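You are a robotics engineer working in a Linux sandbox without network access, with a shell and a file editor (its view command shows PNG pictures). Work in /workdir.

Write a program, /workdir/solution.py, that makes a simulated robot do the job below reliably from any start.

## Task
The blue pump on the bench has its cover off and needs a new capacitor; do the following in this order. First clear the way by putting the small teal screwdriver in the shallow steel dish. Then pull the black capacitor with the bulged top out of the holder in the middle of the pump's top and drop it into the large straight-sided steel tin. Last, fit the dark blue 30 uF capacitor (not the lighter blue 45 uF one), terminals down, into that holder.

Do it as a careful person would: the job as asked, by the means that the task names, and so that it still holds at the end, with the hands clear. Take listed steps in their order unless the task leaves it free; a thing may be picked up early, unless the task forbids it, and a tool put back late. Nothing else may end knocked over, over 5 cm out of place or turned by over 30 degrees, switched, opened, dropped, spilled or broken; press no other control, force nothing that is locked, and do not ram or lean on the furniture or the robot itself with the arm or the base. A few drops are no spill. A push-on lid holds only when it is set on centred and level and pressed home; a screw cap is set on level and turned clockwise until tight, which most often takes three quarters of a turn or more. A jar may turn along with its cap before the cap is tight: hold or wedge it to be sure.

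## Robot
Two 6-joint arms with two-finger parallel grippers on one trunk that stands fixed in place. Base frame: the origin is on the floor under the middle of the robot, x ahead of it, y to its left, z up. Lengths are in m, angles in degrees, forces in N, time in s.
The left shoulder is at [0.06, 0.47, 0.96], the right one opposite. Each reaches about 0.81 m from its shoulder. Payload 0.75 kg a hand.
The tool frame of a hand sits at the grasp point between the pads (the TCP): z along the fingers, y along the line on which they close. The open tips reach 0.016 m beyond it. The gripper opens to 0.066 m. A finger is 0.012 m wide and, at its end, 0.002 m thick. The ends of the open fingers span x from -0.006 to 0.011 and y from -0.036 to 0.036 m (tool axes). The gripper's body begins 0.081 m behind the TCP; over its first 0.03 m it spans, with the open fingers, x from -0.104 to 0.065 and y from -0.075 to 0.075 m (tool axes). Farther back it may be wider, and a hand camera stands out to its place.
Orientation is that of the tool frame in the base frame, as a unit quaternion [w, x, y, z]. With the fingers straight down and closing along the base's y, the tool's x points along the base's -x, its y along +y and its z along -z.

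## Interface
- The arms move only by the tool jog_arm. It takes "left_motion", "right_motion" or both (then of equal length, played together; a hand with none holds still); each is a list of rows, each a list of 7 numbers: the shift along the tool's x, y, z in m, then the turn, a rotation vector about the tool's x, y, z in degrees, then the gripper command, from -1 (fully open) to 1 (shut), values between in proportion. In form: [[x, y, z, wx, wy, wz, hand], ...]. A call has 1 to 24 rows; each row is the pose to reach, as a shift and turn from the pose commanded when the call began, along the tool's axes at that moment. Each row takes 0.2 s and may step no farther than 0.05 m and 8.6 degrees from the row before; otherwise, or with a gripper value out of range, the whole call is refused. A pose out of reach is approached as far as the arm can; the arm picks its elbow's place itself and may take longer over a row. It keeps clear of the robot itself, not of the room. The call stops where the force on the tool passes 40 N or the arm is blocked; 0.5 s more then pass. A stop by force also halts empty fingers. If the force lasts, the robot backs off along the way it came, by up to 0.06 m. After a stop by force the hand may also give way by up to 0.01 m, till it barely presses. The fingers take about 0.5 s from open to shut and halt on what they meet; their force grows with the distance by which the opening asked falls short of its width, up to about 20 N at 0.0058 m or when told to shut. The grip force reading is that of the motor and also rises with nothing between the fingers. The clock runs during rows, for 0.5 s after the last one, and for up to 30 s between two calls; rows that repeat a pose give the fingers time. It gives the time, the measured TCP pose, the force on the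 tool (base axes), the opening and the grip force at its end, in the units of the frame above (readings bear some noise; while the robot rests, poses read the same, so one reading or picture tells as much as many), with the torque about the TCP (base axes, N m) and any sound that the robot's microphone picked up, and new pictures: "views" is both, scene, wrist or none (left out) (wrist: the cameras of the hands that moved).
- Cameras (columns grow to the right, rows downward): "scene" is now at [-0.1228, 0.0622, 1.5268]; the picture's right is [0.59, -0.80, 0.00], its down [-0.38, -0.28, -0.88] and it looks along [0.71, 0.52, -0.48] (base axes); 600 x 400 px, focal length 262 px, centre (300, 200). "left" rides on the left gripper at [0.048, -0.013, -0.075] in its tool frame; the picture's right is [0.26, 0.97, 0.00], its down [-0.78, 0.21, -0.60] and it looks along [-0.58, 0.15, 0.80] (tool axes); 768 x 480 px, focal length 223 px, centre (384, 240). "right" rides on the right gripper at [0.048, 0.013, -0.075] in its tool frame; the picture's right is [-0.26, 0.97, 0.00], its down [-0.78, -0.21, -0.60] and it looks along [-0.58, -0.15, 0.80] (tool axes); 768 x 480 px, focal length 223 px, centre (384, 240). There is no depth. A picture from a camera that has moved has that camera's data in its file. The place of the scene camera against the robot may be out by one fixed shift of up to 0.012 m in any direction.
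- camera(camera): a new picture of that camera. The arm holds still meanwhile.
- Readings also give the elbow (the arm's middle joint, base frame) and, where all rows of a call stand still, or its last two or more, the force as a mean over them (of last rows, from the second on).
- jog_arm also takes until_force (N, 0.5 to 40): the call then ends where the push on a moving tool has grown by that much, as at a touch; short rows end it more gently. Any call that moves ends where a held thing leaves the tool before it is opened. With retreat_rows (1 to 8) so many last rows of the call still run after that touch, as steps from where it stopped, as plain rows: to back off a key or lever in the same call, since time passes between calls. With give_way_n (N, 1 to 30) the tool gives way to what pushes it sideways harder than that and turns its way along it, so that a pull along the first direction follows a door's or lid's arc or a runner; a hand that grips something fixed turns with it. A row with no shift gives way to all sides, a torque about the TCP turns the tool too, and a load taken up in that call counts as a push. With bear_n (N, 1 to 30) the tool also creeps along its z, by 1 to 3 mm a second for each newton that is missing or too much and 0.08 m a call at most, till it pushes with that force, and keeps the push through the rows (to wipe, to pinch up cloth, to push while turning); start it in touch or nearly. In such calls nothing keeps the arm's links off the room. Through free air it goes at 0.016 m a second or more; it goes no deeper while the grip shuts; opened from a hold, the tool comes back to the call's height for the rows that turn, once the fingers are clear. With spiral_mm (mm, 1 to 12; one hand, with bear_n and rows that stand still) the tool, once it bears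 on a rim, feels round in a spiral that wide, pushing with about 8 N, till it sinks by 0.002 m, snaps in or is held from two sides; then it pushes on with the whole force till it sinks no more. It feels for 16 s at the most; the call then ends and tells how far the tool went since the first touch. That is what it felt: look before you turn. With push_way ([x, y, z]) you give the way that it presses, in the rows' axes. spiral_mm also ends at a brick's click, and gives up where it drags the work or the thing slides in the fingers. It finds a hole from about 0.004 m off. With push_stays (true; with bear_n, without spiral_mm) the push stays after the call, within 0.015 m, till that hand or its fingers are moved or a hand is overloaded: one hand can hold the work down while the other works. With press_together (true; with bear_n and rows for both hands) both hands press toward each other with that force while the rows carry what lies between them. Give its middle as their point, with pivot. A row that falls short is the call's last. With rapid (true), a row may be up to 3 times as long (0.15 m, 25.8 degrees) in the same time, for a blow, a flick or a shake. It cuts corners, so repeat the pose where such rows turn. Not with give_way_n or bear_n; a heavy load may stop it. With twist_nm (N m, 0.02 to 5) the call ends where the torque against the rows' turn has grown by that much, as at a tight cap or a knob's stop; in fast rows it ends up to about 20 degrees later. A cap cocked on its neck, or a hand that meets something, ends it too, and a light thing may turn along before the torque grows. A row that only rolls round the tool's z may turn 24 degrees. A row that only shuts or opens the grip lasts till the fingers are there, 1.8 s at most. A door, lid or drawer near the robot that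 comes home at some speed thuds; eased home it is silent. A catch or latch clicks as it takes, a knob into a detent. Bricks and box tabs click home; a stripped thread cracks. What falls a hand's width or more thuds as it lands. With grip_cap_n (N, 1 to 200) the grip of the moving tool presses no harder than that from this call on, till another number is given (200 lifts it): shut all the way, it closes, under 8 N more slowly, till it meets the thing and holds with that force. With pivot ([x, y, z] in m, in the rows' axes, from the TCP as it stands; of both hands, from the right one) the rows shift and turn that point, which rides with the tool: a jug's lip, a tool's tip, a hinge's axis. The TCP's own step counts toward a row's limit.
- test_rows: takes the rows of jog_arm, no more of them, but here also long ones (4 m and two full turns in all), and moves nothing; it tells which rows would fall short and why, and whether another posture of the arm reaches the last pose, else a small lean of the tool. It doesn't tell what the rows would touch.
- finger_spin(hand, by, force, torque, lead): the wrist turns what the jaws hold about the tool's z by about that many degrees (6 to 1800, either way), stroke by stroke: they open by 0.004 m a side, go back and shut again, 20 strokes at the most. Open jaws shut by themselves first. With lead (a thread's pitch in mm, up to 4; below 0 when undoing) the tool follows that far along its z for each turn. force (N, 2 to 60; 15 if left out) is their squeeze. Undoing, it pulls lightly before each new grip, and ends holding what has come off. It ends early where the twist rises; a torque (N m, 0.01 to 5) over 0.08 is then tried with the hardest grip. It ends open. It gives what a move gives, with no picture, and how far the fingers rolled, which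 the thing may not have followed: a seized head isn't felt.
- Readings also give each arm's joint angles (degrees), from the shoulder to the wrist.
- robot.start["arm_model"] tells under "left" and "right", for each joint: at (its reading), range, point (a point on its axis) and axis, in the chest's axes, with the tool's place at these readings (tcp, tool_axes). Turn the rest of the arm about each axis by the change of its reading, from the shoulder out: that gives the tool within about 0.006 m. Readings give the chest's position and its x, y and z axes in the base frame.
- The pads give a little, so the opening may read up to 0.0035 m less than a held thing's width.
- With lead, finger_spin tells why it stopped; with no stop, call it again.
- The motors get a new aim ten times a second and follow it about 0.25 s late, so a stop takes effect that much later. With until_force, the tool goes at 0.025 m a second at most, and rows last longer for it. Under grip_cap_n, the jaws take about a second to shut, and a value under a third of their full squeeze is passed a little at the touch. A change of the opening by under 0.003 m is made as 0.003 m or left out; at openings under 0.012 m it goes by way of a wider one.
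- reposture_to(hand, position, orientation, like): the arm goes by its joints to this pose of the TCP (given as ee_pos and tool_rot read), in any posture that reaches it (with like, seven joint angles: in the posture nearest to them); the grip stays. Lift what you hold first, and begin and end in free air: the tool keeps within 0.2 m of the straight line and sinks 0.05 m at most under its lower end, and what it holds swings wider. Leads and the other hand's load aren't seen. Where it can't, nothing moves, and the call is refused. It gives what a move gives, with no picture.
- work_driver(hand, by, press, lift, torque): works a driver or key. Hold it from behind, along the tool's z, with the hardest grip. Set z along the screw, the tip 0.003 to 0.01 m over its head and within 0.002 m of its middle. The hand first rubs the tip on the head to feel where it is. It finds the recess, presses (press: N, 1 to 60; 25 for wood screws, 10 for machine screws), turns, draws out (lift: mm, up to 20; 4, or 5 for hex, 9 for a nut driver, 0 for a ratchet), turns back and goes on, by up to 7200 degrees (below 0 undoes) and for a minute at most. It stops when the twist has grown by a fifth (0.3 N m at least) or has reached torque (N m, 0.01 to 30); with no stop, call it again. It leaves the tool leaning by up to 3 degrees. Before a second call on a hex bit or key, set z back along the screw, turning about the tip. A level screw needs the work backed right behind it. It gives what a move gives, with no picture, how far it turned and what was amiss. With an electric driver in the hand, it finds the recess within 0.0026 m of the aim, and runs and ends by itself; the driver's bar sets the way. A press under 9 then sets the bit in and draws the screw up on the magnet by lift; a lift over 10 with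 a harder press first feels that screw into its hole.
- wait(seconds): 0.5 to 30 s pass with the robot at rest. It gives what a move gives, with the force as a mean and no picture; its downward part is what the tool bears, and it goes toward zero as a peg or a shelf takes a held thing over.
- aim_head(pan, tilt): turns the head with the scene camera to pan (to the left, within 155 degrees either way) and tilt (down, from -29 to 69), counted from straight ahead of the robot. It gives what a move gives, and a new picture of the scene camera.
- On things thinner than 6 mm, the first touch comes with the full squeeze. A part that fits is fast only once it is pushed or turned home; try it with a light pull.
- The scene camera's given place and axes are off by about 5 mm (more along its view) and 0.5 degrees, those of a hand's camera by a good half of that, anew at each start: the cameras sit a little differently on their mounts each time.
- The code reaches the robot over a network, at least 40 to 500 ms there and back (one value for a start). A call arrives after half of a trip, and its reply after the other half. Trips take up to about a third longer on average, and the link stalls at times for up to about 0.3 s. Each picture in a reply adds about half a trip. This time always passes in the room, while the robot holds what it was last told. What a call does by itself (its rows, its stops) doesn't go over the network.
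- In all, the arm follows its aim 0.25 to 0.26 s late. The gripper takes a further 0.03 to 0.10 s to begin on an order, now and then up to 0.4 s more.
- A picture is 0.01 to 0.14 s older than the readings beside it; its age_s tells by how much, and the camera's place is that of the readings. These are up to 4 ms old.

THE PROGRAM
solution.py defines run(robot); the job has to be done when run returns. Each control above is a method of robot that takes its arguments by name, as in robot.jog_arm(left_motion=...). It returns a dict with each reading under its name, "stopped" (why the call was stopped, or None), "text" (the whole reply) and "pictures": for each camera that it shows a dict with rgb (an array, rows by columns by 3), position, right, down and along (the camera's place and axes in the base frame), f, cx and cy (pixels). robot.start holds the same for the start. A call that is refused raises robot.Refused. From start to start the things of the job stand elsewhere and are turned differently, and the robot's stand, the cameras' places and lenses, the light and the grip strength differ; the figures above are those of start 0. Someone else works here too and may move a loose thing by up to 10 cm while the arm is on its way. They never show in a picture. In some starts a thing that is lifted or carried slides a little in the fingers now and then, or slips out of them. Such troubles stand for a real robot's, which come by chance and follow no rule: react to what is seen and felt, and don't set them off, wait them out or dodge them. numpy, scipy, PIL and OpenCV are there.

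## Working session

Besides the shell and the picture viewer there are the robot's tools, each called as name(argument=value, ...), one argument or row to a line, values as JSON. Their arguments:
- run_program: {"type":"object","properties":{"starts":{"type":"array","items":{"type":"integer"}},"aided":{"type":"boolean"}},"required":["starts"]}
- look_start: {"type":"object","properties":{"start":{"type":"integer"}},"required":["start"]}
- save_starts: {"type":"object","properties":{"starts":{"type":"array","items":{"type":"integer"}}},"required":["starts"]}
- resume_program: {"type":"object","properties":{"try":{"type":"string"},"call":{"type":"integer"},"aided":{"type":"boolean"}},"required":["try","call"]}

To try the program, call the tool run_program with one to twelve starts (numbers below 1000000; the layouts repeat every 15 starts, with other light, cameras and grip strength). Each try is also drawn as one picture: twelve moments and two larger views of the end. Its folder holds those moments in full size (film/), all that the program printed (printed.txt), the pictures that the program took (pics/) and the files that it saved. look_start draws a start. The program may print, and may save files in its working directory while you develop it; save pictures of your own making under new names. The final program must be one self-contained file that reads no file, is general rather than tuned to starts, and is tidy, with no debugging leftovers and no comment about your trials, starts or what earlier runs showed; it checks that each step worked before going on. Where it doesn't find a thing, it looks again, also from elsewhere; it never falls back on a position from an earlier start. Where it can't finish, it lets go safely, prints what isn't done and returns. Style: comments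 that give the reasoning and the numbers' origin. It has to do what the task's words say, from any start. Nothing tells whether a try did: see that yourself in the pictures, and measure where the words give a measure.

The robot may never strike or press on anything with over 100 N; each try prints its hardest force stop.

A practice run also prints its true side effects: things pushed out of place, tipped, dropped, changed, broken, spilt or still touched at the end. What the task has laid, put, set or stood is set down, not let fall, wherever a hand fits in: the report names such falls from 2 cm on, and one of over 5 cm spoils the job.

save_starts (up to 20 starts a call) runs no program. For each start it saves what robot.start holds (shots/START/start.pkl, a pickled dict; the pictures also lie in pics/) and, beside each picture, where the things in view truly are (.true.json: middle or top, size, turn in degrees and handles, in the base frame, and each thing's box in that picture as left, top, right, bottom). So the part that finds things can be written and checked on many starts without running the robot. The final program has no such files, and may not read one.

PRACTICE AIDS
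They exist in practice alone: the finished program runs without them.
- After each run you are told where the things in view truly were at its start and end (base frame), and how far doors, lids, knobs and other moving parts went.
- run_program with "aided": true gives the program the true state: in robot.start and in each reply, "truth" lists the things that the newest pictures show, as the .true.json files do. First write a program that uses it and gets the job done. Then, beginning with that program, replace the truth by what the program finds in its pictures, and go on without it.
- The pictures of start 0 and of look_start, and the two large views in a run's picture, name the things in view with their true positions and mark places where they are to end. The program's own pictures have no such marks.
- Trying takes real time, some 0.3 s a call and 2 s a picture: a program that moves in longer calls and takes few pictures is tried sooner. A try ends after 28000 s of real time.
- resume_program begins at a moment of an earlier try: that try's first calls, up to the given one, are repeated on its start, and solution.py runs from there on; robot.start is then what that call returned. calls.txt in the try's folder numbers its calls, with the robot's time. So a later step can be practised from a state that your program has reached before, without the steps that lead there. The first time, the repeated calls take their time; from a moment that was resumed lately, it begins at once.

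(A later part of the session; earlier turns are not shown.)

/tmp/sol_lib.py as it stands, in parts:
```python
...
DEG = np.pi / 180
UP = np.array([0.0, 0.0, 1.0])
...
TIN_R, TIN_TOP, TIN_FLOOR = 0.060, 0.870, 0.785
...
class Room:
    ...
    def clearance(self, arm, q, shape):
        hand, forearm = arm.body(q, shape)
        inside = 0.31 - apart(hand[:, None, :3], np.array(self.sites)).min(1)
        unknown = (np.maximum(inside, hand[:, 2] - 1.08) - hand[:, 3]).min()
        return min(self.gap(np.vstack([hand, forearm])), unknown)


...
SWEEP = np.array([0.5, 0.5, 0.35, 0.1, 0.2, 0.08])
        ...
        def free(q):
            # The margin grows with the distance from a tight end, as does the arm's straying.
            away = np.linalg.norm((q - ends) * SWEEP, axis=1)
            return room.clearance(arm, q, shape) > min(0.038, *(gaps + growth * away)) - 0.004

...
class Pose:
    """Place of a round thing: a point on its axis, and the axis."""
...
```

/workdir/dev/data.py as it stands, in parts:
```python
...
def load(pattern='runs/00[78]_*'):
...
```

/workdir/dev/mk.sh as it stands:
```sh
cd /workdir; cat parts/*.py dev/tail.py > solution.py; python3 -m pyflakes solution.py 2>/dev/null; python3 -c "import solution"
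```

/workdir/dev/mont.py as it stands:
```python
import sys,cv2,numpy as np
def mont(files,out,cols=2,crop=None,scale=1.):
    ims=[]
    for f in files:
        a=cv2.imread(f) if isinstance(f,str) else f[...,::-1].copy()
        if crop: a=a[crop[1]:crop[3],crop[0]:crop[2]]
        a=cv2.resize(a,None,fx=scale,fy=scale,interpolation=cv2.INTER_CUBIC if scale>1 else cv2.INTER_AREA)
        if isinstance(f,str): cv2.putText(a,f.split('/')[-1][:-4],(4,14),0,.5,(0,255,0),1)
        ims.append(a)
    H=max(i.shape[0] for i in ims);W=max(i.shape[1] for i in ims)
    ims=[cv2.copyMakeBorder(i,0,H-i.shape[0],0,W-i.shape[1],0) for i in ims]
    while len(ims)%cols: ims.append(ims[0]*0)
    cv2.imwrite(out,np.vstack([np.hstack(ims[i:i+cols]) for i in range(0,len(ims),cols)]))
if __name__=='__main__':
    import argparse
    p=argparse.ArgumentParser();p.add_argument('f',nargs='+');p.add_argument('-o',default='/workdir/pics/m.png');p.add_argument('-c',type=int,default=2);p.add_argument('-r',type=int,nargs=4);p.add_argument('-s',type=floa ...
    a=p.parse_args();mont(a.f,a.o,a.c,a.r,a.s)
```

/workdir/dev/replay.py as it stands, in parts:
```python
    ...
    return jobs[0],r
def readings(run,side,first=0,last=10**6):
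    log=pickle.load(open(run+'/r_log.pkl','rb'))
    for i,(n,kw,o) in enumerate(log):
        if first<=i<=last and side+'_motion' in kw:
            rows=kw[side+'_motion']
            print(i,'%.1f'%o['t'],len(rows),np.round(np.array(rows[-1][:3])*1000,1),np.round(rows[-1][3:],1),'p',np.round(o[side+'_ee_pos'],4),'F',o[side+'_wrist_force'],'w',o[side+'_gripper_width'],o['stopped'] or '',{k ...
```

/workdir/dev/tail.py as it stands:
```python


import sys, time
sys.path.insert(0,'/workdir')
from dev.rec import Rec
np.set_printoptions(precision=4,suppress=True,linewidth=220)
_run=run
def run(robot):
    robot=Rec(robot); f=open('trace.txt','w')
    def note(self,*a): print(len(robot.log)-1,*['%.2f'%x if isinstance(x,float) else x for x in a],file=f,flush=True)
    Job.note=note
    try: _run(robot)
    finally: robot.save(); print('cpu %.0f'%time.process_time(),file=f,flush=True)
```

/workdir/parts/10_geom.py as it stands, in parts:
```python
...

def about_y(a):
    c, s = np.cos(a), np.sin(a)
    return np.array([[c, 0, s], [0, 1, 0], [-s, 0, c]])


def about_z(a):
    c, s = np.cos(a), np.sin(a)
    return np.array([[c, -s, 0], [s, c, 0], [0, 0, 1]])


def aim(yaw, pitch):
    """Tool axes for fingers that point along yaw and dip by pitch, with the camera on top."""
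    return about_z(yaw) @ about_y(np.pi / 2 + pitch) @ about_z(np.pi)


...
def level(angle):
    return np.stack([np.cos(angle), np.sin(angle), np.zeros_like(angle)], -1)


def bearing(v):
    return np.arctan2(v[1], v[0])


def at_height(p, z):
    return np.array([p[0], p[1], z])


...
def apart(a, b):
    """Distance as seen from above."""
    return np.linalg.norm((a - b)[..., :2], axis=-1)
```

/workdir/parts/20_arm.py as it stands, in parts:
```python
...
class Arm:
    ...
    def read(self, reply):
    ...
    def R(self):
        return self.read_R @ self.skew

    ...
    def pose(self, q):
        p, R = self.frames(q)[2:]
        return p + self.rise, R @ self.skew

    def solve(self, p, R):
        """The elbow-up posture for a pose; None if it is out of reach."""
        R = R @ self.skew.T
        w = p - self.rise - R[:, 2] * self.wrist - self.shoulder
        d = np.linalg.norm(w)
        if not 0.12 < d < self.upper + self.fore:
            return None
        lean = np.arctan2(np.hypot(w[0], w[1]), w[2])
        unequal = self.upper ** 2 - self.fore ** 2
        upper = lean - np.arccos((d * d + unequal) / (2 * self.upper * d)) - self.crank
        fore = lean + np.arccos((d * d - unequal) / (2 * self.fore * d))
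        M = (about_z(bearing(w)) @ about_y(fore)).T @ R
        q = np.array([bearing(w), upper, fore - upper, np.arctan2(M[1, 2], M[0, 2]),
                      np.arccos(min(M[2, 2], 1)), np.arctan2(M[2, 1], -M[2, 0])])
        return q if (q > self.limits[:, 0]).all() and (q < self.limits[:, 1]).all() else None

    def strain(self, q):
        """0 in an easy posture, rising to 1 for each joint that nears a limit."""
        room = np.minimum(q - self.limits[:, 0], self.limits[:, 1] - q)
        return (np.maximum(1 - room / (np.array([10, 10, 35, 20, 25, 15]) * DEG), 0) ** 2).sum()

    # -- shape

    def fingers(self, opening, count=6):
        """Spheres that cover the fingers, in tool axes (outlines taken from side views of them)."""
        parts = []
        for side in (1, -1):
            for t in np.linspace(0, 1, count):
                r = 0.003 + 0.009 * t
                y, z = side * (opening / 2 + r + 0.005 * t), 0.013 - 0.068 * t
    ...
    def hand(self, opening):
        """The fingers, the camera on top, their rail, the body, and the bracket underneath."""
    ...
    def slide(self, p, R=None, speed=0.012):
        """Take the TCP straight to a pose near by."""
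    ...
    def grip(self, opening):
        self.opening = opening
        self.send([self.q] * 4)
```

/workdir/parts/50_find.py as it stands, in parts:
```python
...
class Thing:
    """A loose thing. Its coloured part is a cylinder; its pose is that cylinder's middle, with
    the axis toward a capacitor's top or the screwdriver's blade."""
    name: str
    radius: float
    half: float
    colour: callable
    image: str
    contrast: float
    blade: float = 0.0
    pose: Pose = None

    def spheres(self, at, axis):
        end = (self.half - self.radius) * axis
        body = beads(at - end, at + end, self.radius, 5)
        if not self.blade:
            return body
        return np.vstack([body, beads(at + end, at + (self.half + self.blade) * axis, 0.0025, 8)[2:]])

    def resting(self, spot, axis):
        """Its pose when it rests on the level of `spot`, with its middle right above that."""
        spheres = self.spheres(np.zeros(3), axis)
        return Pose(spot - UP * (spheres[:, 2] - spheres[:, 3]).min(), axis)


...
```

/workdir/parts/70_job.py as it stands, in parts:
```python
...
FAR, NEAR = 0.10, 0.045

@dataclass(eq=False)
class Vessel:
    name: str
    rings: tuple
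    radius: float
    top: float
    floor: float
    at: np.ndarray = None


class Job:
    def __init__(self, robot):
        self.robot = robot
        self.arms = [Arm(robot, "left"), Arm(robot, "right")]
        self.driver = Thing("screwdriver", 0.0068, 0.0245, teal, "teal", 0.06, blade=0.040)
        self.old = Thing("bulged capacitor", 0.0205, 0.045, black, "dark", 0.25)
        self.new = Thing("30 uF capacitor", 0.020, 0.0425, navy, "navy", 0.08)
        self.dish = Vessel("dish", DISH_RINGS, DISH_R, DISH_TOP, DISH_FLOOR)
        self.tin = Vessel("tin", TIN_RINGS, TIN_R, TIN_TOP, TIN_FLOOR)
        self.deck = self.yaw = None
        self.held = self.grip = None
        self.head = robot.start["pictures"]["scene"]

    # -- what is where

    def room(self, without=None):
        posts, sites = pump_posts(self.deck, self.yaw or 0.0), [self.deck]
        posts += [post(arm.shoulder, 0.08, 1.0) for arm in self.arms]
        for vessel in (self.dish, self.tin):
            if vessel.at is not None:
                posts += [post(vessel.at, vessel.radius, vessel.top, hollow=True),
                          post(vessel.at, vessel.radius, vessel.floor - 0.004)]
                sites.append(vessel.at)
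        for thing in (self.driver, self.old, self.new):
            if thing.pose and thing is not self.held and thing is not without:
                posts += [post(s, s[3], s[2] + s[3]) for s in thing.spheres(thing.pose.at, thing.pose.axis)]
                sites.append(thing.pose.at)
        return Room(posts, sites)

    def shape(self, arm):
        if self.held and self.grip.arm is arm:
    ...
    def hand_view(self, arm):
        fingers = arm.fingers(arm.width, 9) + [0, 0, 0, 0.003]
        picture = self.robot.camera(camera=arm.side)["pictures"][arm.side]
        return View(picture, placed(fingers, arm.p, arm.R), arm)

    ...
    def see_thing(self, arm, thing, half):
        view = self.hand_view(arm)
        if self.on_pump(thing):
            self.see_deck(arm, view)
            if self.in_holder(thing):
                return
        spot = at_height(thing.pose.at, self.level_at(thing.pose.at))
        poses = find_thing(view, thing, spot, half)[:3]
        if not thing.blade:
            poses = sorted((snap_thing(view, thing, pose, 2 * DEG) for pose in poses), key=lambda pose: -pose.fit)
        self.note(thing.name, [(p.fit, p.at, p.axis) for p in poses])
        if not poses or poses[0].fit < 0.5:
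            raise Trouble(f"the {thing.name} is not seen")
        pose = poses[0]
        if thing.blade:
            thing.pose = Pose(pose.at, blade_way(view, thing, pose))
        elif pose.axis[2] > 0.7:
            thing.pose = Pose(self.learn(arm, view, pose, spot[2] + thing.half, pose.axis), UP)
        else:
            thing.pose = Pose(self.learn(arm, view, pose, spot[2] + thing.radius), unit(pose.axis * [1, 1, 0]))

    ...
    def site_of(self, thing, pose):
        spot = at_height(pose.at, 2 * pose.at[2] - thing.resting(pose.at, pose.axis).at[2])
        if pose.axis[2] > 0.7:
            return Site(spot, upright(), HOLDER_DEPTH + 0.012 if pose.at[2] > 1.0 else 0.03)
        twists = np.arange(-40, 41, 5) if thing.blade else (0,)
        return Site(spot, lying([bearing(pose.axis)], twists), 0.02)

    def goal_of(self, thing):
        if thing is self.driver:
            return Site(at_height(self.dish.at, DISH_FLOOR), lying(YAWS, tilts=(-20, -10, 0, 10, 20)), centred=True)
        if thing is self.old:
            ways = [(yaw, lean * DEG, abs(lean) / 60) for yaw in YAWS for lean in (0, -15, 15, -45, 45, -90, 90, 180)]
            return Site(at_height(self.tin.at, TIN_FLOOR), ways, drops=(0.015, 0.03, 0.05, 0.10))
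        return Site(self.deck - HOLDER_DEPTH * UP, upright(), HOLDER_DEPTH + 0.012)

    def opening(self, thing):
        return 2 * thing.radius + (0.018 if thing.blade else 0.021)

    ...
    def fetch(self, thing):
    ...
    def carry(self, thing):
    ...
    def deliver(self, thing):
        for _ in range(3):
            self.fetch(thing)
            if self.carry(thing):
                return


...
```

run_program(
  starts=[5,9],
)

```text
start 5: the program crashed; ended at 85 s after 42 calls; force stops 0; side effects: none; picture: runs/010_start5/film.png
truly, at the start (base frame, m): small screwdriver middle [0.321, 0.775, 1.1], turned -135.0 degrees; nut dish middle [0.344, 0.594, 0.801], turned -47.0 degrees; bulged capacitor middle [0.318, 0.841, 1.094], turned 175.0 degrees; scrap tin middle [0.522, 0.502, 0.825], turned -53.0 degrees; new dark blue thirty microfarad capacitor middle [0.503, 0.655, 0.822], turned 116.0 degrees; blue submersible pump middle [0.292, 0.87, 0.947], turned 135.0 degrees; blue pump cord middle [0.226, 1.003, 0.897]; blue pump plug middle [0.005, 1.065, 0.95], turned 135.0 degrees
truly, at the end (base frame, m): small screwdriver middle [0.344, 0.591, 0.801], turned 124.0 degrees; nut dish middle [0.344, 0.594, 0.801], turned -47.0 degrees; bulged capacitor middle [0.317, 0.841, 1.094], turned -180.0 degrees; scrap tin middle [0.522, 0.502, 0.825], turned -53.0 degrees; new dark blue thirty microfarad capacitor middle [0.503, 0.655, 0.822], turned 116.0 degrees; blue submersible pump middle [0.292, 0.87, 0.947], turned 135.0 degrees; blue pump cord middle [0.226, 1.003, 0.897]
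Traceback (most recent call last):
  File "solution.py", line 1206, in run
    try: _run(robot)
         ~~~~^^^^^^^
  File "solution.py", line 1192, in run
    job.deliver(thing)
    ~~~~~~~~~~~^^^^^^^
  File "solution.py", line 1179, in deliver
    self.fetch(thing)
    ~~~~~~~~~~^^^^^^^
  File "solution.py", line 1122, in fetch
    arm.settle(arm.p + take.site.lift * UP, arm.R, 0.005)
    ~~~~~~~~~~^^^^^^^^^^^^^^^^^^^^^^^^^^^^^^^^^^^^^^^^^^^
  File "solution.py", line 261, in settle
    self.slide(p, R)
    ~~~~~~~~~~^^^^^^
  File "solution.py", line 254, in slide
    self.follow(path, speed)
    ~~~~~~~~~~~^^^^^^^^^^^^^
  File "solution.py", line 220, in follow
    self.send(goals[first:first + 18])
    ~~~~~~~~~^^^^^^^^^^^^^^^^^^^^^^^^^
  File "solution.py", line 243, in send
    raise Trouble(f"the {self.side} arm was stopped: {reply['stopped']}")
<run_path>.Trouble: the left arm was stopped: stopped in row 5 (left hand): the held thing left the tool; the commanded pose is now the measured one

start 9: the program crashed; ended at 69 s after 40 calls; force stops 0; side effects: none; picture: runs/010_start9/film.png
truly, at the start (base frame, m): small screwdriver middle [0.475, 0.221, 1.1], turned 180.0 degrees; nut dish middle [0.369, 0.075, 0.801], turned -165.0 degrees; bulged capacitor middle [0.52, 0.27, 1.094], turned 130.0 degrees; scrap tin middle [0.399, -0.112, 0.825], turned 71.0 degrees; new dark blue thirty microfarad capacitor middle [0.568, 0.01, 0.822], turned -115.0 degrees; vice jaw middle [0.42, -0.505, 0.85], slid to 0.0 (shut 0.0, open 0.08); vice screw bar middle [0.42, -0.58, 0.826], turned to -0.0 degrees (shut 0.0, open 200.0); blue submersible pump middle [0.522, 0.309, 0.947], turned 90.0 degrees; blue pump cord middle [0.569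, 0.45, 0.897]
truly, at the end (base frame, m): small screwdriver middle [0.373, 0.066, 0.801], turned -151.0 degrees; nut dish middle [0.369, 0.075, 0.801], turned -165.0 degrees; bulged capacitor middle [0.519, 0.27, 1.094], turned 121.0 degrees; scrap tin middle [0.399, -0.112, 0.825], turned 71.0 degrees; new dark blue thirty microfarad capacitor middle [0.568, 0.01, 0.822], turned -115.0 degrees; blue submersible pump middle [0.522, 0.309, 0.947], turned 90.0 degrees; vice jaw middle [0.42, -0.505, 0.85], slid to 0.0 (shut 0.0, open 0.08); blue pump cord middle [0.569, 0.45, 0.897]; vice screw bar middle [0.42, -0.58, 0.826], turned to -0.0 degrees (shut 0.0, open 200.0); blue pump impeller middle [0.52, 0.27, 0.807], turned to 0.0 degrees (shut 0.0, open 360.0)
truly, parts that move: vice jaw slides from 0 (shut) to 80 (open) mm: 0 at the start, 0 to 0 on the way, 0 at the end; vice screw bar turns from 0 (shut) to 200 (open) degrees: -0 at the start, -0 to -0 on the way, -0 at the end; blue pump impeller turns from 0 (shut) to 360 (open) degrees: 0 at the start, 0 to 0 on the way, 0 at the end
Traceback (most recent call last):
  File "solution.py", line 1206, in run
    try: _run(robot)
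         ~~~~^^^^^^^
  File "solution.py", line 1192, in run
    job.deliver(thing)
    ~~~~~~~~~~~^^^^^^^
  File "solution.py", line 1179, in deliver
    self.fetch(thing)
    ~~~~~~~~~~^^^^^^^
  File "solution.py", line 1122, in fetch
    arm.settle(arm.p + take.site.lift * UP, arm.R, 0.005)
    ~~~~~~~~~~^^^^^^^^^^^^^^^^^^^^^^^^^^^^^^^^^^^^^^^^^^^
  File "solution.py", line 261, in settle
    self.slide(p, R)
    ~~~~~~~~~~^^^^^^
  File "solution.py", line 254, in slide
    self.follow(path, speed)
    ~~~~~~~~~~~^^^^^^^^^^^^^
  File "solution.py", line 220, in follow
    self.send(goals[first:first + 18])
    ~~~~~~~~~^^^^^^^^^^^^^^^^^^^^^^^^^
  File "solution.py", line 243, in send
    raise Trouble(f"the {self.side} arm was stopped: {reply['stopped']}")
<run_path>.Trouble: the left arm was stopped: stopped in row 5 (left hand): the held thing left the tool; the commanded pose is now the measured one
```

```bash
cd /workdir && python3 - <<'EOF'
from dev.replay import *
readings('runs/010_start5','left',17)
print()
readings('runs/010_start9','left',33)
EOF
tail -n +9 runs/010_start5/trace.txt | cut -c1-200; ls runs/010_start5/pics/*left.png; python3 dev/mont.py $(ls runs/010_start5/pics/*left.png | tail -9) -c 3 -s 0.75
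```

```text
17 38.3 2 [ 10.    0.8 -20.8] [ 0.2  0.2 -0.1  1. ] p [0.33 0.78 1.12] F [-7.4, -10.5, -8.7] w 0.0126  
19 43.5 18 [-190.8  140.8   94.8] [-29.3  -3.2  65.3   1. ] p [0.29 0.59 0.97] F [-6.1, -7.2, -2.9] w 0.0126  
20 44.6 2 [-13.2 -66.6  30. ] [-0.3  0.  -0.5  1. ] p [0.33 0.63 0.93] F [-6.9, -8.4, -0.2] w 0.0126  
22 48.7 9 [ 12.6  13.1 107.2] [-5.3 -0.8 11.2  1. ] p [0.37 0.59 0.84] F [-10.2, -5.7, 2.2] w 0.0126  
24 51.4 3 [-12.7   6.4  20.1] [0.1 0.4 0.1 1. ] p [0.36 0.59 0.82] F [2.4, 0.4, 5.1] w 0.0126  
25 52.4 1 [ 2.5  2.  -5.7] [ 1.1 -0.2  0.   1. ] p [0.36 0.58 0.82] F [10.0, 7.7, -7.5] w 0.0126  
26 55.2 10 [0. 0. 0.] [0. 0. 0. 1.] p [0.36 0.59 0.82] F [2.9, 1.3, 3.5] w 0.0126  {'bear_n': 2}
28 57.4 4 [0. 0. 0.] [0.  0.  0.  0.3] p [0.36 0.58 0.82] F [3.0, 1.9, 3.9] w 0.0237  
29 59.2 5 [  7.6  -0.2 -62.2] [0.4 0.  0.2 0.3] p [0.35 0.6  0.87] F [1.3, -1.7, -9.6] w 0.0237  
30 60.1 1 [ 3.8 -2.4 -7.1] [1.4 0.2 0.8 0.3] p [0.35 0.6  0.87] F [2.0, 0.2, -8.3] w 0.0237  
32 68.5 18 [  17.1  -22.5 -336.8] [ 28.1   3.1 -55.8  -0.9] p [0.29 0.71 1.2 ] F [-5.8, -9.0, -9.5] w 0.0616  
33 70.3 5 [ 18.4 -95.2 -38.3] [ 11.5   6.8 -24.9  -0.9] p [0.27 0.81 1.24] F [-4.4, -11.2, -11.9] w 0.0616  
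35 75.6 2 [-11.5  -2.7  77. ] [-2.6 -4.8  5.9 -0.9] p [0.3  0.83 1.17] F [-0.5, 1.2, 6.5] w 0.0616  
37 77.9 4 [-6.6 -0.8 44. ] [-0.1 -0.3  0.5 -0.9] p [0.32 0.84 1.13] F [-0.6, 1.9, 6.8] w 0.0616  
39 79.8 2 [-0.6  0.8 12.1] [-0.3  0.5 -0.2 -0.9] p [0.32 0.84 1.12] F [-0.2, 1.1, 5.7] w 0.0616  
40 80.8 1 [-3.8 -3.3  2.5] [ 0.3 -0.5 -0.8 -0.9] p [0.32 0.84 1.12] F [0.6, 0.5, 5.8] w 0.0616  
41 82.5 4 [0. 0. 0.] [0. 0. 0. 1.] p [0.32 0.84 1.12] F [1.7, 3.9, 9.3] w 0.0398  
42 84.9 5 [ 29.5   1.9 -50.3] [0.2 0.  0.2 1. ] p [0.32 0.84 1.17] F [-1.9, -1.5, -2.1] w 0.0 stopped in row 5 (left hand): the held thing left the tool; the commanded pose is now the measured one 

33 59.8 1 [-8.7  3.5 15.8] [ 1.6 -2.   1.1 -0.9] p [0.49 0.26 1.18] F [2.7, -0.4, 6.1] w 0.0616  
35 62.1 4 [-4.5  2.2 42. ] [ 0.2 -0.1 -0.1 -0.9] p [0.51 0.26 1.14] F [2.2, -2.4, 7.5] w 0.0616  
37 64.0 2 [ 0.5  1.4 13.5] [-0.1 -0.1 -0.2 -0.9] p [0.52 0.26 1.13] F [-1.2, -1.0, 4.0] w 0.0616  
38 65.1 1 [  3.9  -4.3 -11.4] [-0.8  1.2 -1.  -0.9] p [0.52 0.26 1.13] F [15.2, -12.2, 7.9] w 0.0616  
39 66.9 4 [0. 0. 0.] [0. 0. 0. 1.] p [0.52 0.26 1.13] F [15.7, -10.6, 9.1] w 0.0388  
40 69.3 5 [ 32.3   3.3 -30.7] [ 0.6 -1.3  0.6  1. ] p [0.52 0.26 1.18] F [4.4, -2.2, 4.4] w 0.0 stopped in row 5 (left hand): the held thing left the tool; the commanded pose is now the measured one 
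11 deck 0.56 0.87234044 [0.3238 0.8373 1.0928] [-0.0125  0.0121  0.9998]
11 screwdriver [(np.float64(0.8659184878913172), array([0.3392, 0.7864, 1.0998]), array([0.7071, 0.7071, 0.    ]))]
13 deck 0.44 0.8555054 [0.3223 0.8388 1.093 ] [-0.0065  0.0036  1.    ]
13 screwdriver [(np.float64(0.8803843605036448), array([0.3389, 0.7871, 1.0998]), array([0.7071, 0.7071, 0.    ]))]
18 plan 0.51 0.00 0.51 left 156.00 True [0.3542 0.6151 0.792 ] 0.00
21 dish 0.50 0.6716213 [0.3559 0.5959 0.8279]
21 plan 0.42 0.00 0.42 left 156.00 True [0.3559 0.5959 0.792 ] 0.00
23 dish 0.44 0.7188265 [0.3497 0.5949 0.8187]
31 plan 0.65 0.29 0.36 left 56.00 True [0.5161 0.5037 0.785 ] 0.01
34 deck 0.64 0.85152936 [0.3215 0.8402 1.0897] [ 0.0094 -0.0122  0.9999]
34 plan 0.57 0.22 0.35 left 60.00 True [0.5161 0.5037 0.785 ] 0.01
36 deck 0.51 0.8051009 [0.3225 0.8395 1.0938] [0.0002 0.0008 1.    ]
38 deck 0.37 0.7564372 [0.3221 0.8399 1.0928] [-0.0021  0.0006  1.    ]
cpu 18
runs/010_start5/pics/000_left.png
runs/010_start5/pics/005_left.png
runs/010_start5/pics/012_left.png
runs/010_start5/pics/015_left.png
runs/010_start5/pics/017_left.png
runs/010_start5/pics/023_left.png
runs/010_start5/pics/027_left.png
runs/010_start5/pics/030_left.png
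runs/010_start5/pics/035_left.png
runs/010_start5/pics/039_left.png
runs/010_start5/pics/044_left.png
runs/010_start5/pics/047_left.png
runs/010_start5/pics/049_left.png
```

View /workdir/pics/m.png

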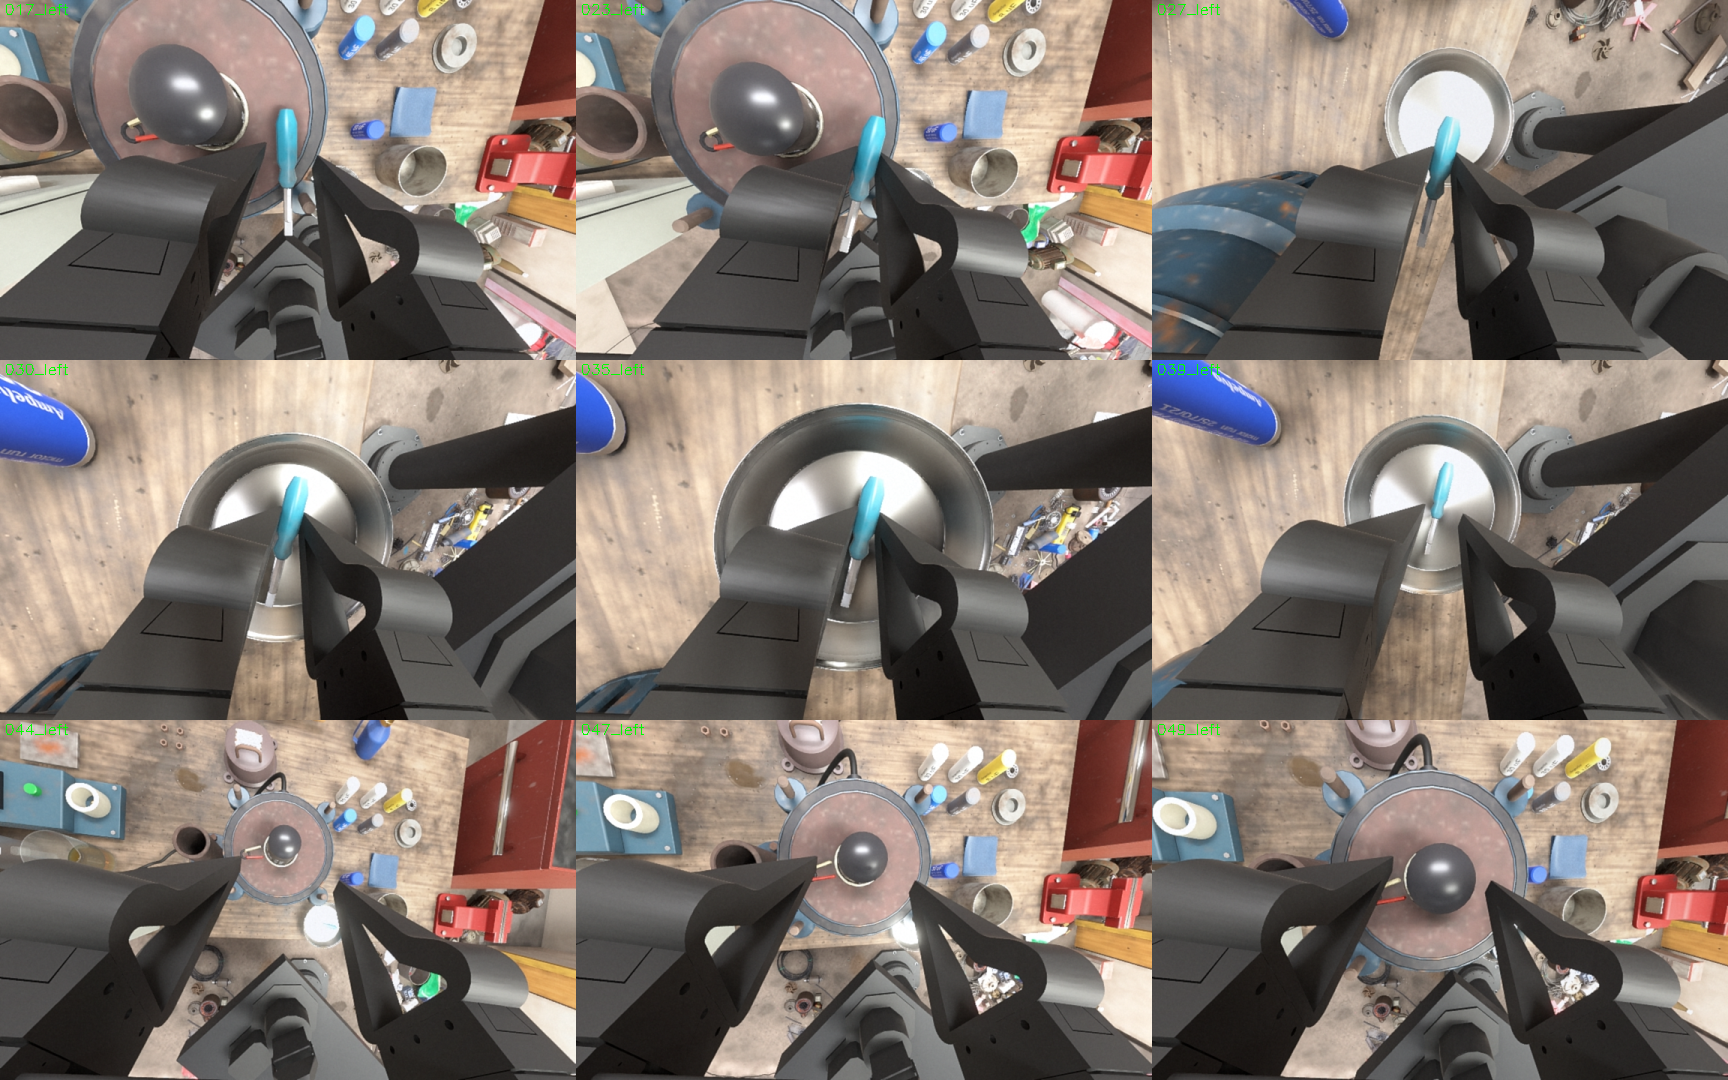

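```bash
cd /workdir && sed -i 's/^def readings(run,side,first=0,last=10\*\*6):/def readings(run,side,first=0,last=10**6):\n    np.set_printoptions(precision=4,suppress=True,linewidth=220)/' dev/replay.py && python3 - <<'EOF'
from dev.replay import *
import os
for run in sorted(glob.glob('runs/00[2-6]_*')):
    if not os.path.exists(run+'/r_log.pkl'): print(run,'no log'); continue
    log=pickle.load(open(run+'/r_log.pkl','rb'))
    ix=[i for i,(n,kw,o) in enumerate(log) if 0.036<o.get('left_gripper_width',1)<0.042]
    print(run,len(log),ix)
    if ix: readings(run,'left',ix[0]-1,ix[0]+4)
readings('runs/010_start5','left',39);readings('runs/010_start9','left',37)
log=pickle.load(open('runs/010_start5/r_log.pkl','rb')); print(log[-2][2]['text']); print(log[-1][2]['text'])
EOF
ls runs/010_start9/film
```

```text
runs/002_start1 no log
runs/003_start1 41 []
runs/004_start1 50 [38, 39, 40, 41, 42, 43, 44, 45, 46, 47, 48, 49]
38 50.1 1 [0 0 0] [0 0 0 1] p [0.5222 0.0701 1.1222] F [-12.8, 12.7, -0.1] w 0.0391  {'views': 'both'}
39 51.4 3 [-8.2  0.  -5.7] [0 0 0 1] p [0.522  0.0701 1.1304] F [-15.8, 15.5, -11.8] w 0.0391  {'views': 'wrist'}
40 52.6 3 [-8.2  0.  -5.7] [0 0 0 1] p [0.5221 0.0699 1.1396] F [-14.5, 15.2, -12.0] w 0.0391  {'views': 'wrist'}
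41 53.8 3 [-8.2  0.  -5.7] [0 0 0 1] p [0.5224 0.0698 1.1499] F [-16.6, 16.9, -12.4] w 0.0391  {'views': 'wrist'}
42 55.0 3 [-8.2  0.  -5.7] [0 0 0 1] p [0.522  0.0703 1.1604] F [-16.2, 17.1, -13.0] w 0.0391  {'views': 'wrist'}
runs/005_start3 79 []
runs/006_start14 2 []
runs/006_start2 55 []
runs/006_start4 42 []
runs/006_start5 53 []
39 79.8 2 [-0.6  0.8 12.1] [-0.3  0.5 -0.2 -0.9] p [0.3222 0.8383 1.1215] F [-0.2, 1.1, 5.7] w 0.0616  
40 80.8 1 [-3.8 -3.3  2.5] [ 0.3 -0.5 -0.8 -0.9] p [0.3216 0.8385 1.1168] F [0.6, 0.5, 5.8] w 0.0616  
41 82.5 4 [0. 0. 0.] [0. 0. 0. 1.] p [0.3202 0.8398 1.1163] F [1.7, 3.9, 9.3] w 0.0398  
42 84.9 5 [ 29.5   1.9 -50.3] [0.2 0.  0.2 1. ] p [0.3195 0.8395 1.1696] F [-1.9, -1.5, -2.1] w 0.0 stopped in row 5 (left hand): the held thing left the tool; the commanded pose is now the measured one 
37 64.0 2 [ 0.5  1.4 13.5] [-0.1 -0.1 -0.2 -0.9] p [0.5201 0.262  1.1317] F [-1.2, -1.0, 4.0] w 0.0616  
38 65.1 1 [  3.9  -4.3 -11.4] [-0.8  1.2 -1.  -0.9] p [0.5209 0.2613 1.1285] F [15.2, -12.2, 7.9] w 0.0616  
39 66.9 4 [0. 0. 0.] [0. 0. 0. 1.] p [0.521  0.2634 1.1284] F [15.7, -10.6, 9.1] w 0.0388  
40 69.3 5 [ 32.3   3.3 -30.7] [ 0.6 -1.3  0.6  1. ] p [0.5206 0.2642 1.1815] F [4.4, -2.2, 4.4] w 0.0 stopped in row 5 (left hand): the held thing left the tool; the commanded pose is now the measured one 
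t: 82.5
left_ee_pos: [0.3202, 0.8398, 1.1163]
left_tool_rot: [-0.049, 0.93, 0.258, 0.258]
left_wrist_force: [1.7, 3.9, 9.3]
left_mean force: [0.46, 0.75, 6.07]
left_moment: [-0.37, 0.3, -0.1]
left_gripper_width: 0.0398
left_gripper_force: 33.4
left_joint angles: [-62.5, 1.6, 0.0, 82.7, 18.4, 71.3, 146.4]
left_elbow: [0.0909, 0.5299, 1.258]
right_ee_pos: [0.3005, -0.4698, 1.1583]
right_tool_rot: [-0.003, 0.001, 1.0, -0.002]
right_wrist_force: [0.4, -1.2, 0.8]
right_mean force: [-0.08, -0.23, 0.03]
right_moment: [-0.01, 0.01, 0.01]
right_gripper_width: 0.066
right_gripper_force: 0.2
right_joint angles: [0.2, -19.3, 0.0, 90.7, -0.2, 108.8, 0.2]
right_elbow: [0.017, -0.4698, 1.263]
left joints allow a turn about the tool's z of: [320.0, -20.0]
chest position: [-0.0003, -0.0002, 0.9599]
chest axes: [[1.0, 0.0, 0.0001], [0.0, 1.0, 0.0002], [-0.0001, -0.0002, 1.0]]
head pan, tilt: [57.0, 37.2]
t: 84.9
left_ee_pos: [0.3195, 0.8395, 1.1696]
left_tool_rot: [-0.049, 0.93, 0.259, 0.256]
left_wrist_force: [-1.9, -1.5, -2.1]
left_moment: [0.13, -0.13, 0.03]
left_gripper_width: 0.0
left_gripper_force: 19.5
left_joint angles: [-62.5, 3.8, 0.0, 69.4, 17.6, 82.0, 149.9]
left_elbow: [0.097, 0.5399, 1.255]
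right_ee_pos: [0.3005, -0.4698, 1.1583]
right_tool_rot: [-0.003, 0.001, 1.0, -0.002]
right_wrist_force: [-0.7, -0.5, -0.7]
right_moment: [0.03, 0.01, 0.0]
right_gripper_width: 0.066
right_gripper_force: 0.1
right_joint angles: [0.2, -19.3, 0.0, 90.7, -0.2, 108.8, 0.2]
right_elbow: [0.017, -0.4698, 1.263]
left joints allow a turn about the tool's z of: [320.0, -20.0]
chest position: [-0.0002, -0.0001, 0.9599]
chest axes: [[1.0, 0.0, 0.0], [0.0, 1.0, 0.0], [0.0, 0.0, 1.0]]
head pan, tilt: [57.0, 37.2]
stopped in row 5 (left hand): the held thing left the tool; the commanded pose is now the measured one
00_0s.png
01_2s.png
02_8s.png
03_16s.png
04_22s.png
05_27s.png
06_42s.png
07_52s.png
08_58s.png
09_64s.png
10_69s.png
11_69s.png
```

View /workdir/runs/010_start9/film.png

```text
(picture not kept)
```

```bash
cd /workdir && cat > solution.py <<'EOF'
import numpy as np
from scipy.spatial.transform import Rotation
def run(robot):
    o=robot.start
    for k in range(10):
        w,x,y,z=o['left_tool_rot']; R=Rotation.from_quat([x,y,z,w]).as_matrix()
        d=R.T@[0,0,.008]
        o=robot.jog_arm(left_motion=[[*map(float,d),0,0,0,1]]*2,views='wrist')
        print(o['left_ee_pos'],o['left_wrist_force'],o['left_gripper_width'],o['left_gripper_force'],o['stopped'],[l for l in o['text'].split('\n') if 'sound' in l or 'hear' in l])
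EOF
```

```text
(no output)
```

resume_program(
  try="010_start5",
  call=41,
)

```text
start 5: the program ran to its end; ended at 96 s after 10 calls; force stops 0; side effects: bench pump capacitor is still touched; picture: runs/011_start5/film.png
truly, at the start (base frame, m): small screwdriver middle [0.321, 0.775, 1.1], turned -135.0 degrees; nut dish middle [0.344, 0.594, 0.801], turned -47.0 degrees; bulged capacitor middle [0.318, 0.841, 1.094], turned 175.0 degrees; scrap tin middle [0.522, 0.502, 0.825], turned -53.0 degrees; new dark blue thirty microfarad capacitor middle [0.503, 0.655, 0.822], turned 116.0 degrees; blue submersible pump middle [0.292, 0.87, 0.947], turned 135.0 degrees; blue pump cord middle [0.226, 1.003, 0.897]; blue pump plug middle [0.005, 1.065, 0.95], turned 135.0 degrees
truly, at the end (base frame, m): small screwdriver middle [0.344, 0.591, 0.801], turned 124.0 degrees; nut dish middle [0.344, 0.594, 0.801], turned -47.0 degrees; bulged capacitor middle [0.318, 0.841, 1.143], turned 180.0 degrees; scrap tin middle [0.522, 0.502, 0.825], turned -53.0 degrees; new dark blue thirty microfarad capacitor middle [0.503, 0.655, 0.822], turned 116.0 degrees; blue submersible pump middle [0.292, 0.87, 0.947], turned 135.0 degrees; blue pump cord middle [0.226, 1.003, 0.897]
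[0.3193, 0.8389, 1.1176] [-5.2, -11.6, -11.4] 0.0398 32.9 None []
[0.3192, 0.8389, 1.1258] [-6.3, -11.9, -10.7] 0.0398 33.1 None []
[0.3191, 0.8389, 1.1342] [-7.4, -12.4, -10.8] 0.0398 32.9 None []
[0.3193, 0.8389, 1.1427] [-7.5, -12.4, -10.4] 0.0412 0.0 None []
[0.3191, 0.839, 1.1502] [-7.1, -13.3, -11.0] 0.0389 33.5 None []
[0.3188, 0.8391, 1.1578] [-7.3, -12.6, -11.7] 0.0389 33.0 None []
[0.3187, 0.8385, 1.1668] [-7.1, -14.3, -13.9] 0.0389 32.7 None []
[0.3186, 0.8386, 1.1748] [-7.4, -14.3, -13.9] 0.0389 33.0 None []
[0.3187, 0.8385, 1.1829] [-7.4, -14.7, -13.3] 0.0389 32.7 None []
[0.3188, 0.8383, 1.1914] [-8.7, -13.5, -13.9] 0.0389 33.1 None []
```

```bash
cd /workdir && ls runs/011_start5/pics/*left.png | tr '\n' ' '; python3 dev/mont.py $(ls runs/011_start5/pics/*left.png | tail -10 | sed -n '1p;3p;4p;5p;8p;10p') -c 3 -r 180 40 600 380 -s 1.2
```

```text
runs/011_start5/pics/055_left.png runs/011_start5/pics/056_left.png runs/011_start5/pics/057_left.png runs/011_start5/pics/059_left.png runs/011_start5/pics/060_left.png runs/011_start5/pics/061_left.png runs/011_start5/pics/062_left.png runs/011_start5/pics/064_left.png runs/011_start5/pics/065_left.png runs/011_start5/pics/066_left.png 
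```

View /workdir/pics/m.png

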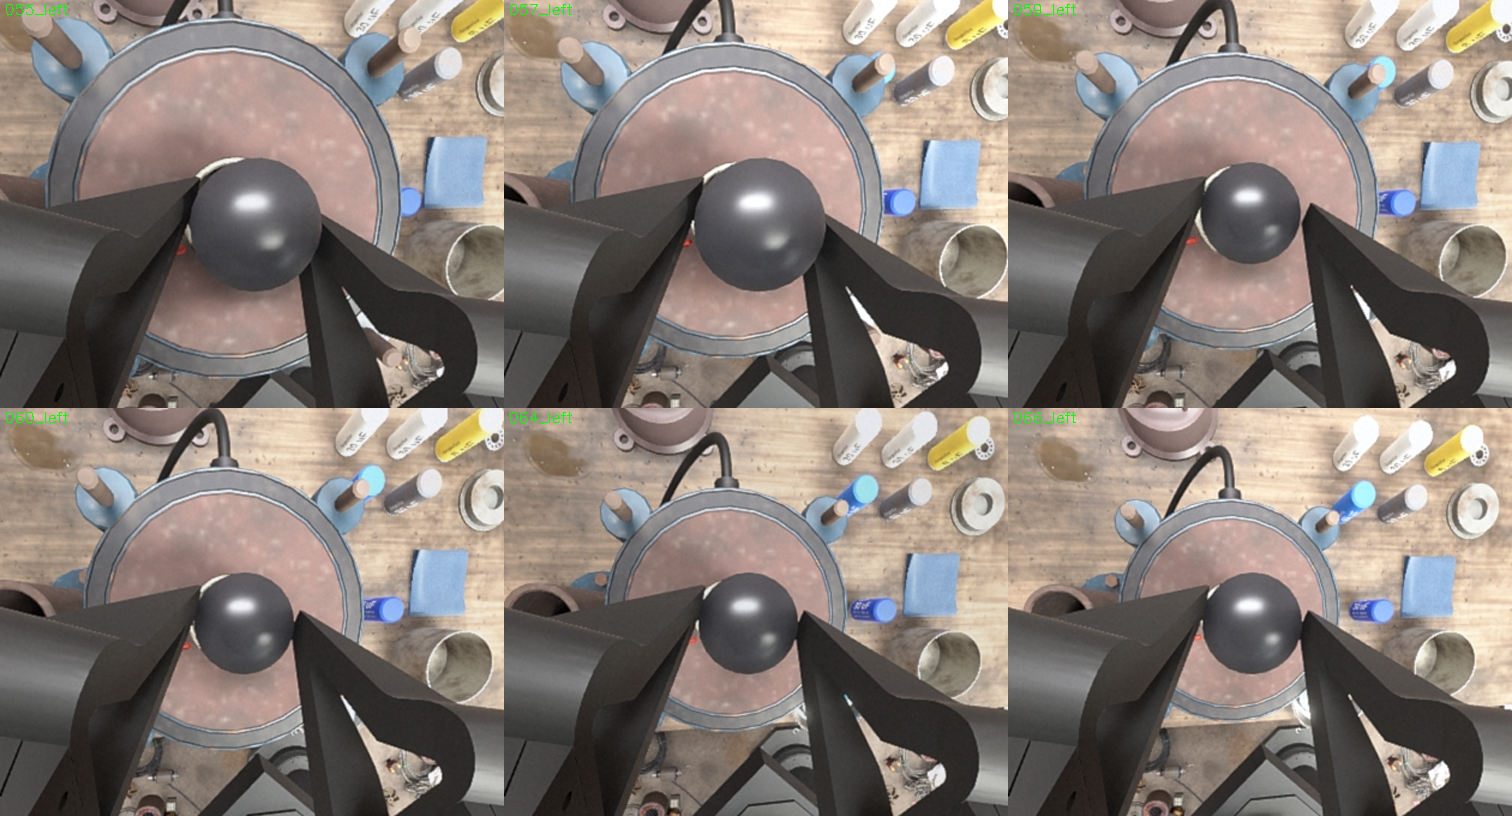

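```bash
cd /workdir && python3 - <<'EOF'
s=open('parts/10_geom.py').read()
s=s.replace('''def about_y(a):
    c, s = np.cos(a), np.sin(a)
    return np.array([[c, 0, s], [0, 1, 0], [-s, 0, c]])


def about_z(a):
    c, s = np.cos(a), np.sin(a)
    return np.array([[c, -s, 0], [s, c, 0], [0, 0, 1]])
''','''def about(angle, i, j):
    """The rotation that turns axis i toward axis j; one for each of the angles."""
    R = np.zeros(np.shape(angle) + (3, 3)) + np.eye(3)
    R[..., i, i] = R[..., j, j] = np.cos(angle)
    R[..., j, i], R[..., i, j] = np.sin(angle), -np.sin(angle)
    return R


def about_y(angle):
    return about(angle, 2, 0)


def about_z(angle):
    return about(angle, 0, 1)
''')
s=s.replace("return np.arctan2(v[1], v[0])","return np.arctan2(v[..., 1], v[..., 0])")
open('parts/10_geom.py','w').write(s)

s=open('parts/20_arm.py').read()
i=s.index('    def solve('); j=s.index('    # -- shape')
s=s[:i]+'''    def postures(self, p, R):
        """The elbow-up posture for each of the poses; NaN where one is out of reach."""
        R = R @ self.skew.T
        w = p - self.rise - R[..., 2] * self.wrist - self.shoulder
        d = np.clip(np.linalg.norm(w, axis=-1), 0.05, self.upper + self.fore - 1e-6)
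        lean = np.arctan2(np.hypot(w[..., 0], w[..., 1]), w[..., 2])
        unequal = self.upper ** 2 - self.fore ** 2
        upper = lean - np.arccos((d * d + unequal) / (2 * self.upper * d)) - self.crank
        fore = lean + np.arccos((d * d - unequal) / (2 * self.fore * d))
        M = about_y(-fore) @ about_z(-bearing(w)) @ R
        q = np.stack([bearing(w), upper, fore - upper, bearing(M[..., 2]),
                      np.arccos(np.clip(M[..., 2, 2], -1, 1)), np.arctan2(M[..., 2, 1], -M[..., 2, 0])], -1)
        return np.where(((q > self.limits[:, 0]) & (q < self.limits[:, 1])).all(-1, keepdims=True), q, np.nan)

    def solve(self, p, R):
        q = self.postures(p, R)
        return None if np.isnan(q[0]) else q

    def strain(self, q):
        """0 in an easy posture, rising to 1 for each joint that nears a limit."""
        room = np.minimum(q - self.limits[:, 0], self.limits[:, 1] - q)
        return (np.maximum(1 - room / (np.array([10, 10, 35, 20, 25, 15]) * DEG), 0) ** 2).sum(-1)

'''+s[j:]
open('parts/20_arm.py','w').write(s)

s=open('parts/50_find.py').read()
s=s.replace('''    def resting(self, spot, axis):
        """Its pose when it rests on the level of `spot`, with its middle right above that."""
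        spheres = self.spheres(np.zeros(3), axis)
        return Pose(spot - UP * (spheres[:, 2] - spheres[:, 3]).min(), axis)
''','''    def height(self, axis):
        """How far its middle is above its lowest point."""
        rise = axis[..., 2]
        return np.maximum(self.half * np.abs(rise) + self.radius * np.sqrt(np.maximum(1 - rise ** 2, 0)),
                          -(self.half + self.blade) * rise)

    def resting(self, spot, axis):
        """Its pose when it rests on the level of `spot`, with its middle right above that."""
        return Pose(spot + self.height(axis) * UP, axis)
''')
s=s.replace("    blade: float = 0.0\n","    pitch: float\n    blade: float = 0.0\n")
open('parts/50_find.py','w').write(s)

s=open('parts/60_moves.py').read()
i=s.index('@dataclass(eq=False)\nclass Site')
s=s[:i]+'''@dataclass(eq=False)
class Site:
    """A place where a thing is taken or put. Each row of `ways` is a yaw of the hand, a lean of
    the thing from upright, a height to let go from and a cost; `lift` is how far the thing has
    to rise straight up to come free."""
    spot: np.ndarray
    ways: np.ndarray
    lift: float = 0.03
    centred: bool = False

    def tcp(self, thing, grip, R):
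        axis = R @ grip.axis
        at = self.spot + thing.height(axis)[..., None] * UP
        return at - R @ grip.at - self.centred * thing.blade / 2 * axis * [1, 1, 0]


def upright(leans=(0,), drops=(0.0,)):
    return np.array([(yaw, lean * DEG, drop, abs(np.sin(lean * DEG)) + 20 * drop)
                     for yaw in YAWS for lean in leans for drop in drops])


def lying(headings, twists=(0,), tilts=(0,)):
    """The fingers may close up to `twists` off square, and the thing be `tilts` off level."""
    return np.array([(heading + (twist + 90 - 90 * way) * DEG, (90 * way + tilt) * DEG, 0,
                      (twist / 30) ** 2 + (tilt / 20) ** 2)
                     for heading in headings for way in (1, -1) for twist in twists for tilt in tilts])


@dataclass
class Move:
    cost: float
    grip: Grip = None
    site: Site = None
    R: np.ndarray = None
    drop: float = 0.0


def stand_off(R, distance):
    """From a hand's goal to where it waits: back along the fingers, and somewhat higher."""
    return distance * (0.35 * UP - R[..., 2])


def best_move(thing, grip, site, room, opening, near=None):
    """The cheapest way for a hand with this grip to be at a site: far from the joints' limits
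    and from all posts, at a good pitch, and if `near` is given, close to that posture.
    The hand does not lean far beyond the site, where the bench is not known to be free."""
    arm, best = grip.arm, Move(np.inf)
    yaw, lean, drop, cost = site.ways.T
    pitch = (grip.pitch + lean) % (2 * np.pi)
    fingers = level(yaw) * np.cos(pitch)[:, None]
    beyond = np.maximum(-fingers @ level(bearing(site.spot - arm.shoulder)), 0)
    possible = (np.abs(pitch - np.pi / 2) < 76 * DEG) & (beyond < 0.5)
    possible &= apart(site.spot - arm.wrist * fingers, arm.shoulder) < 0.64
    if not possible.any():
        return best
    yaw, pitch, drop, cost = yaw[possible], pitch[possible], drop[possible], (cost + 6 * beyond)[possible]
    R = aim(yaw, pitch) @ grip.roll
    p = site.tcp(thing, grip, R) + drop[:, None] * UP
    q = arm.postures(np.array([p, p + site.lift * UP, p + stand_off(R, FAR)]), R)
    cost = cost + arm.strain(q).max(0) + 0.1 * q[0, :, 3] ** 2 + np.minimum(3 * (pitch - thing.pitch) ** 2, 1.2)
    if near is not None:
        cost += 0.4 * np.linalg.norm((q[0] - near) * SWEEP, axis=1)
    cost[~(np.abs(q - q[0]).max((0, 2)) < 80 * DEG)] = np.inf
    # The very tips are left out: they are meant to touch.
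    shape = arm.hand(opening)
    shape = np.vstack([shape[shape[:, 2] < 0], thing.spheres(grip.at, grip.axis)[5:] * [1, 1, 1, 0.2]])
    for k in np.argsort(cost)[:60]:
        if cost[k] >= best.cost:
            break
        gaps = np.array([room.clearance(arm, posture, shape) for posture in q[:, k]])
        total = cost[k] + 2 * np.maximum(1 - gaps / [0.016, 0.02, 0.035], 0).max() ** 2
        if gaps.min() > 0.002 and total < best.cost:
            best = Move(total, grip, site, R[k], drop[k])
    return best
'''
open('parts/60_moves.py','w').write(s)

s=open('parts/70_job.py').read()
s=s.replace('"teal", 0.06, blade','"teal", 0.06, 55 * DEG, blade').replace('"dark", 0.25)','"dark", 0.25, 35 * DEG)').replace('"navy", 0.08)','"navy", 0.08, 26 * DEG)')
s=s.replace("        spot = at_height(pose.at, 2 * pose.at[2] - thing.resting(pose.at, pose.axis).at[2])\n","        spot = pose.at - thing.height(pose.axis) * UP\n")
s=s.replace('''            ways = [(yaw, lean * DEG, abs(lean) / 60) for yaw in YAWS for lean in (0, -15, 15, -45, 45, -90, 90, 180)]
            return Site(at_height(self.tin.at, TIN_FLOOR), ways, drops=(0.015, 0.03, 0.05, 0.10))''','''            leans = (0, -15, 15, -45, 45, -90, 90, -135, 135, 180)
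            return Site(at_height(self.tin.at, TIN_FLOOR), upright(leans, (0.015, 0.03, 0.05, 0.10)))''')
s=s.replace('''        for _ in range(3):
            self.fetch(thing)
            if self.carry(thing):
                return
''','''        for _ in range(5):
            try:
                self.fetch(thing)
                if self.carry(thing):
                    return
            except Trouble as trouble:
                print(trouble)
                arm = self.grip.arm
                self.hand_view(arm)
                if arm.width > 0.002:
                    raise
                self.held = self.grip = None
                arm.grip(self.opening(thing))
''')
s=s.replace("        self.hand_view(arm)\n        if not last:","        self.hand_view(arm)\n        arm.slide(arm.p + stand_off(arm.R, FAR - NEAR))\n        self.hand_view(arm)\n        if not last:")
open('parts/70_job.py','w').write(s)
s=open('dev/tail.py').read()
s=s.replace("    try: _run(robot)\n","    try: _run(robot)\n    except Exception as e:\n        import traceback; traceback.print_exc(file=f); print('CRASH',repr(e),[x.name for x in traceback.extract_tb(e.__traceback__)][2:])\n")
open('dev/tail.py','w').write(s)
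EOF
timeout 550 python3 -m dev.sim; sh dev/mk.sh
```

```text
0 scr l 35/58>108/58 1.7+0.3 d0 | bul l 36/35>-84/35 0.2+0.7 d30 | 30  l 102/31>72/31 0.3+0.1 d0 rows 336 cpu 6
no way is found to move the screwdriverTraceback (most recent call last):
  File "/tmp/sol_lib.py", line 1190, in deliver
    self.fetch(thing)
    ~~~~~~~~~~^^^^^^^
  File "/workdir/dev/sim.py", line 35, in fe
    fetch(thing); take,put,last=plans[-1]
    ~~~~~^^^^^^^
  File "/tmp/sol_lib.py", line 1106, in fetch
    take = self.plan(thing)[0]
           ~~~~~~~~~^^^^^^^
  File "/workdir/dev/sim.py", line 29, in pl
    o=plan(thing)
  File "/tmp/sol_lib.py", line 1088, in plan
    raise Trouble(f"no way is found to move the {thing.name}")
sol_lib.Trouble: no way is found to move the screwdriver

During handling of the above exception, another exception occurred:

Traceback (most recent call last):
  File "/workdir/dev/sim.py", line 41, in <module>
    for t in (job.driver,job.old,job.new): job.cur=t; job.deliver(t)
                                                      ~~~~~~~~~~~^^^
  File "/tmp/sol_lib.py", line 1195, in deliver
    arm = self.grip.arm
          ^^^^^^^^^^^^^
AttributeError: 'NoneType' object has no attribute 'arm'
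```

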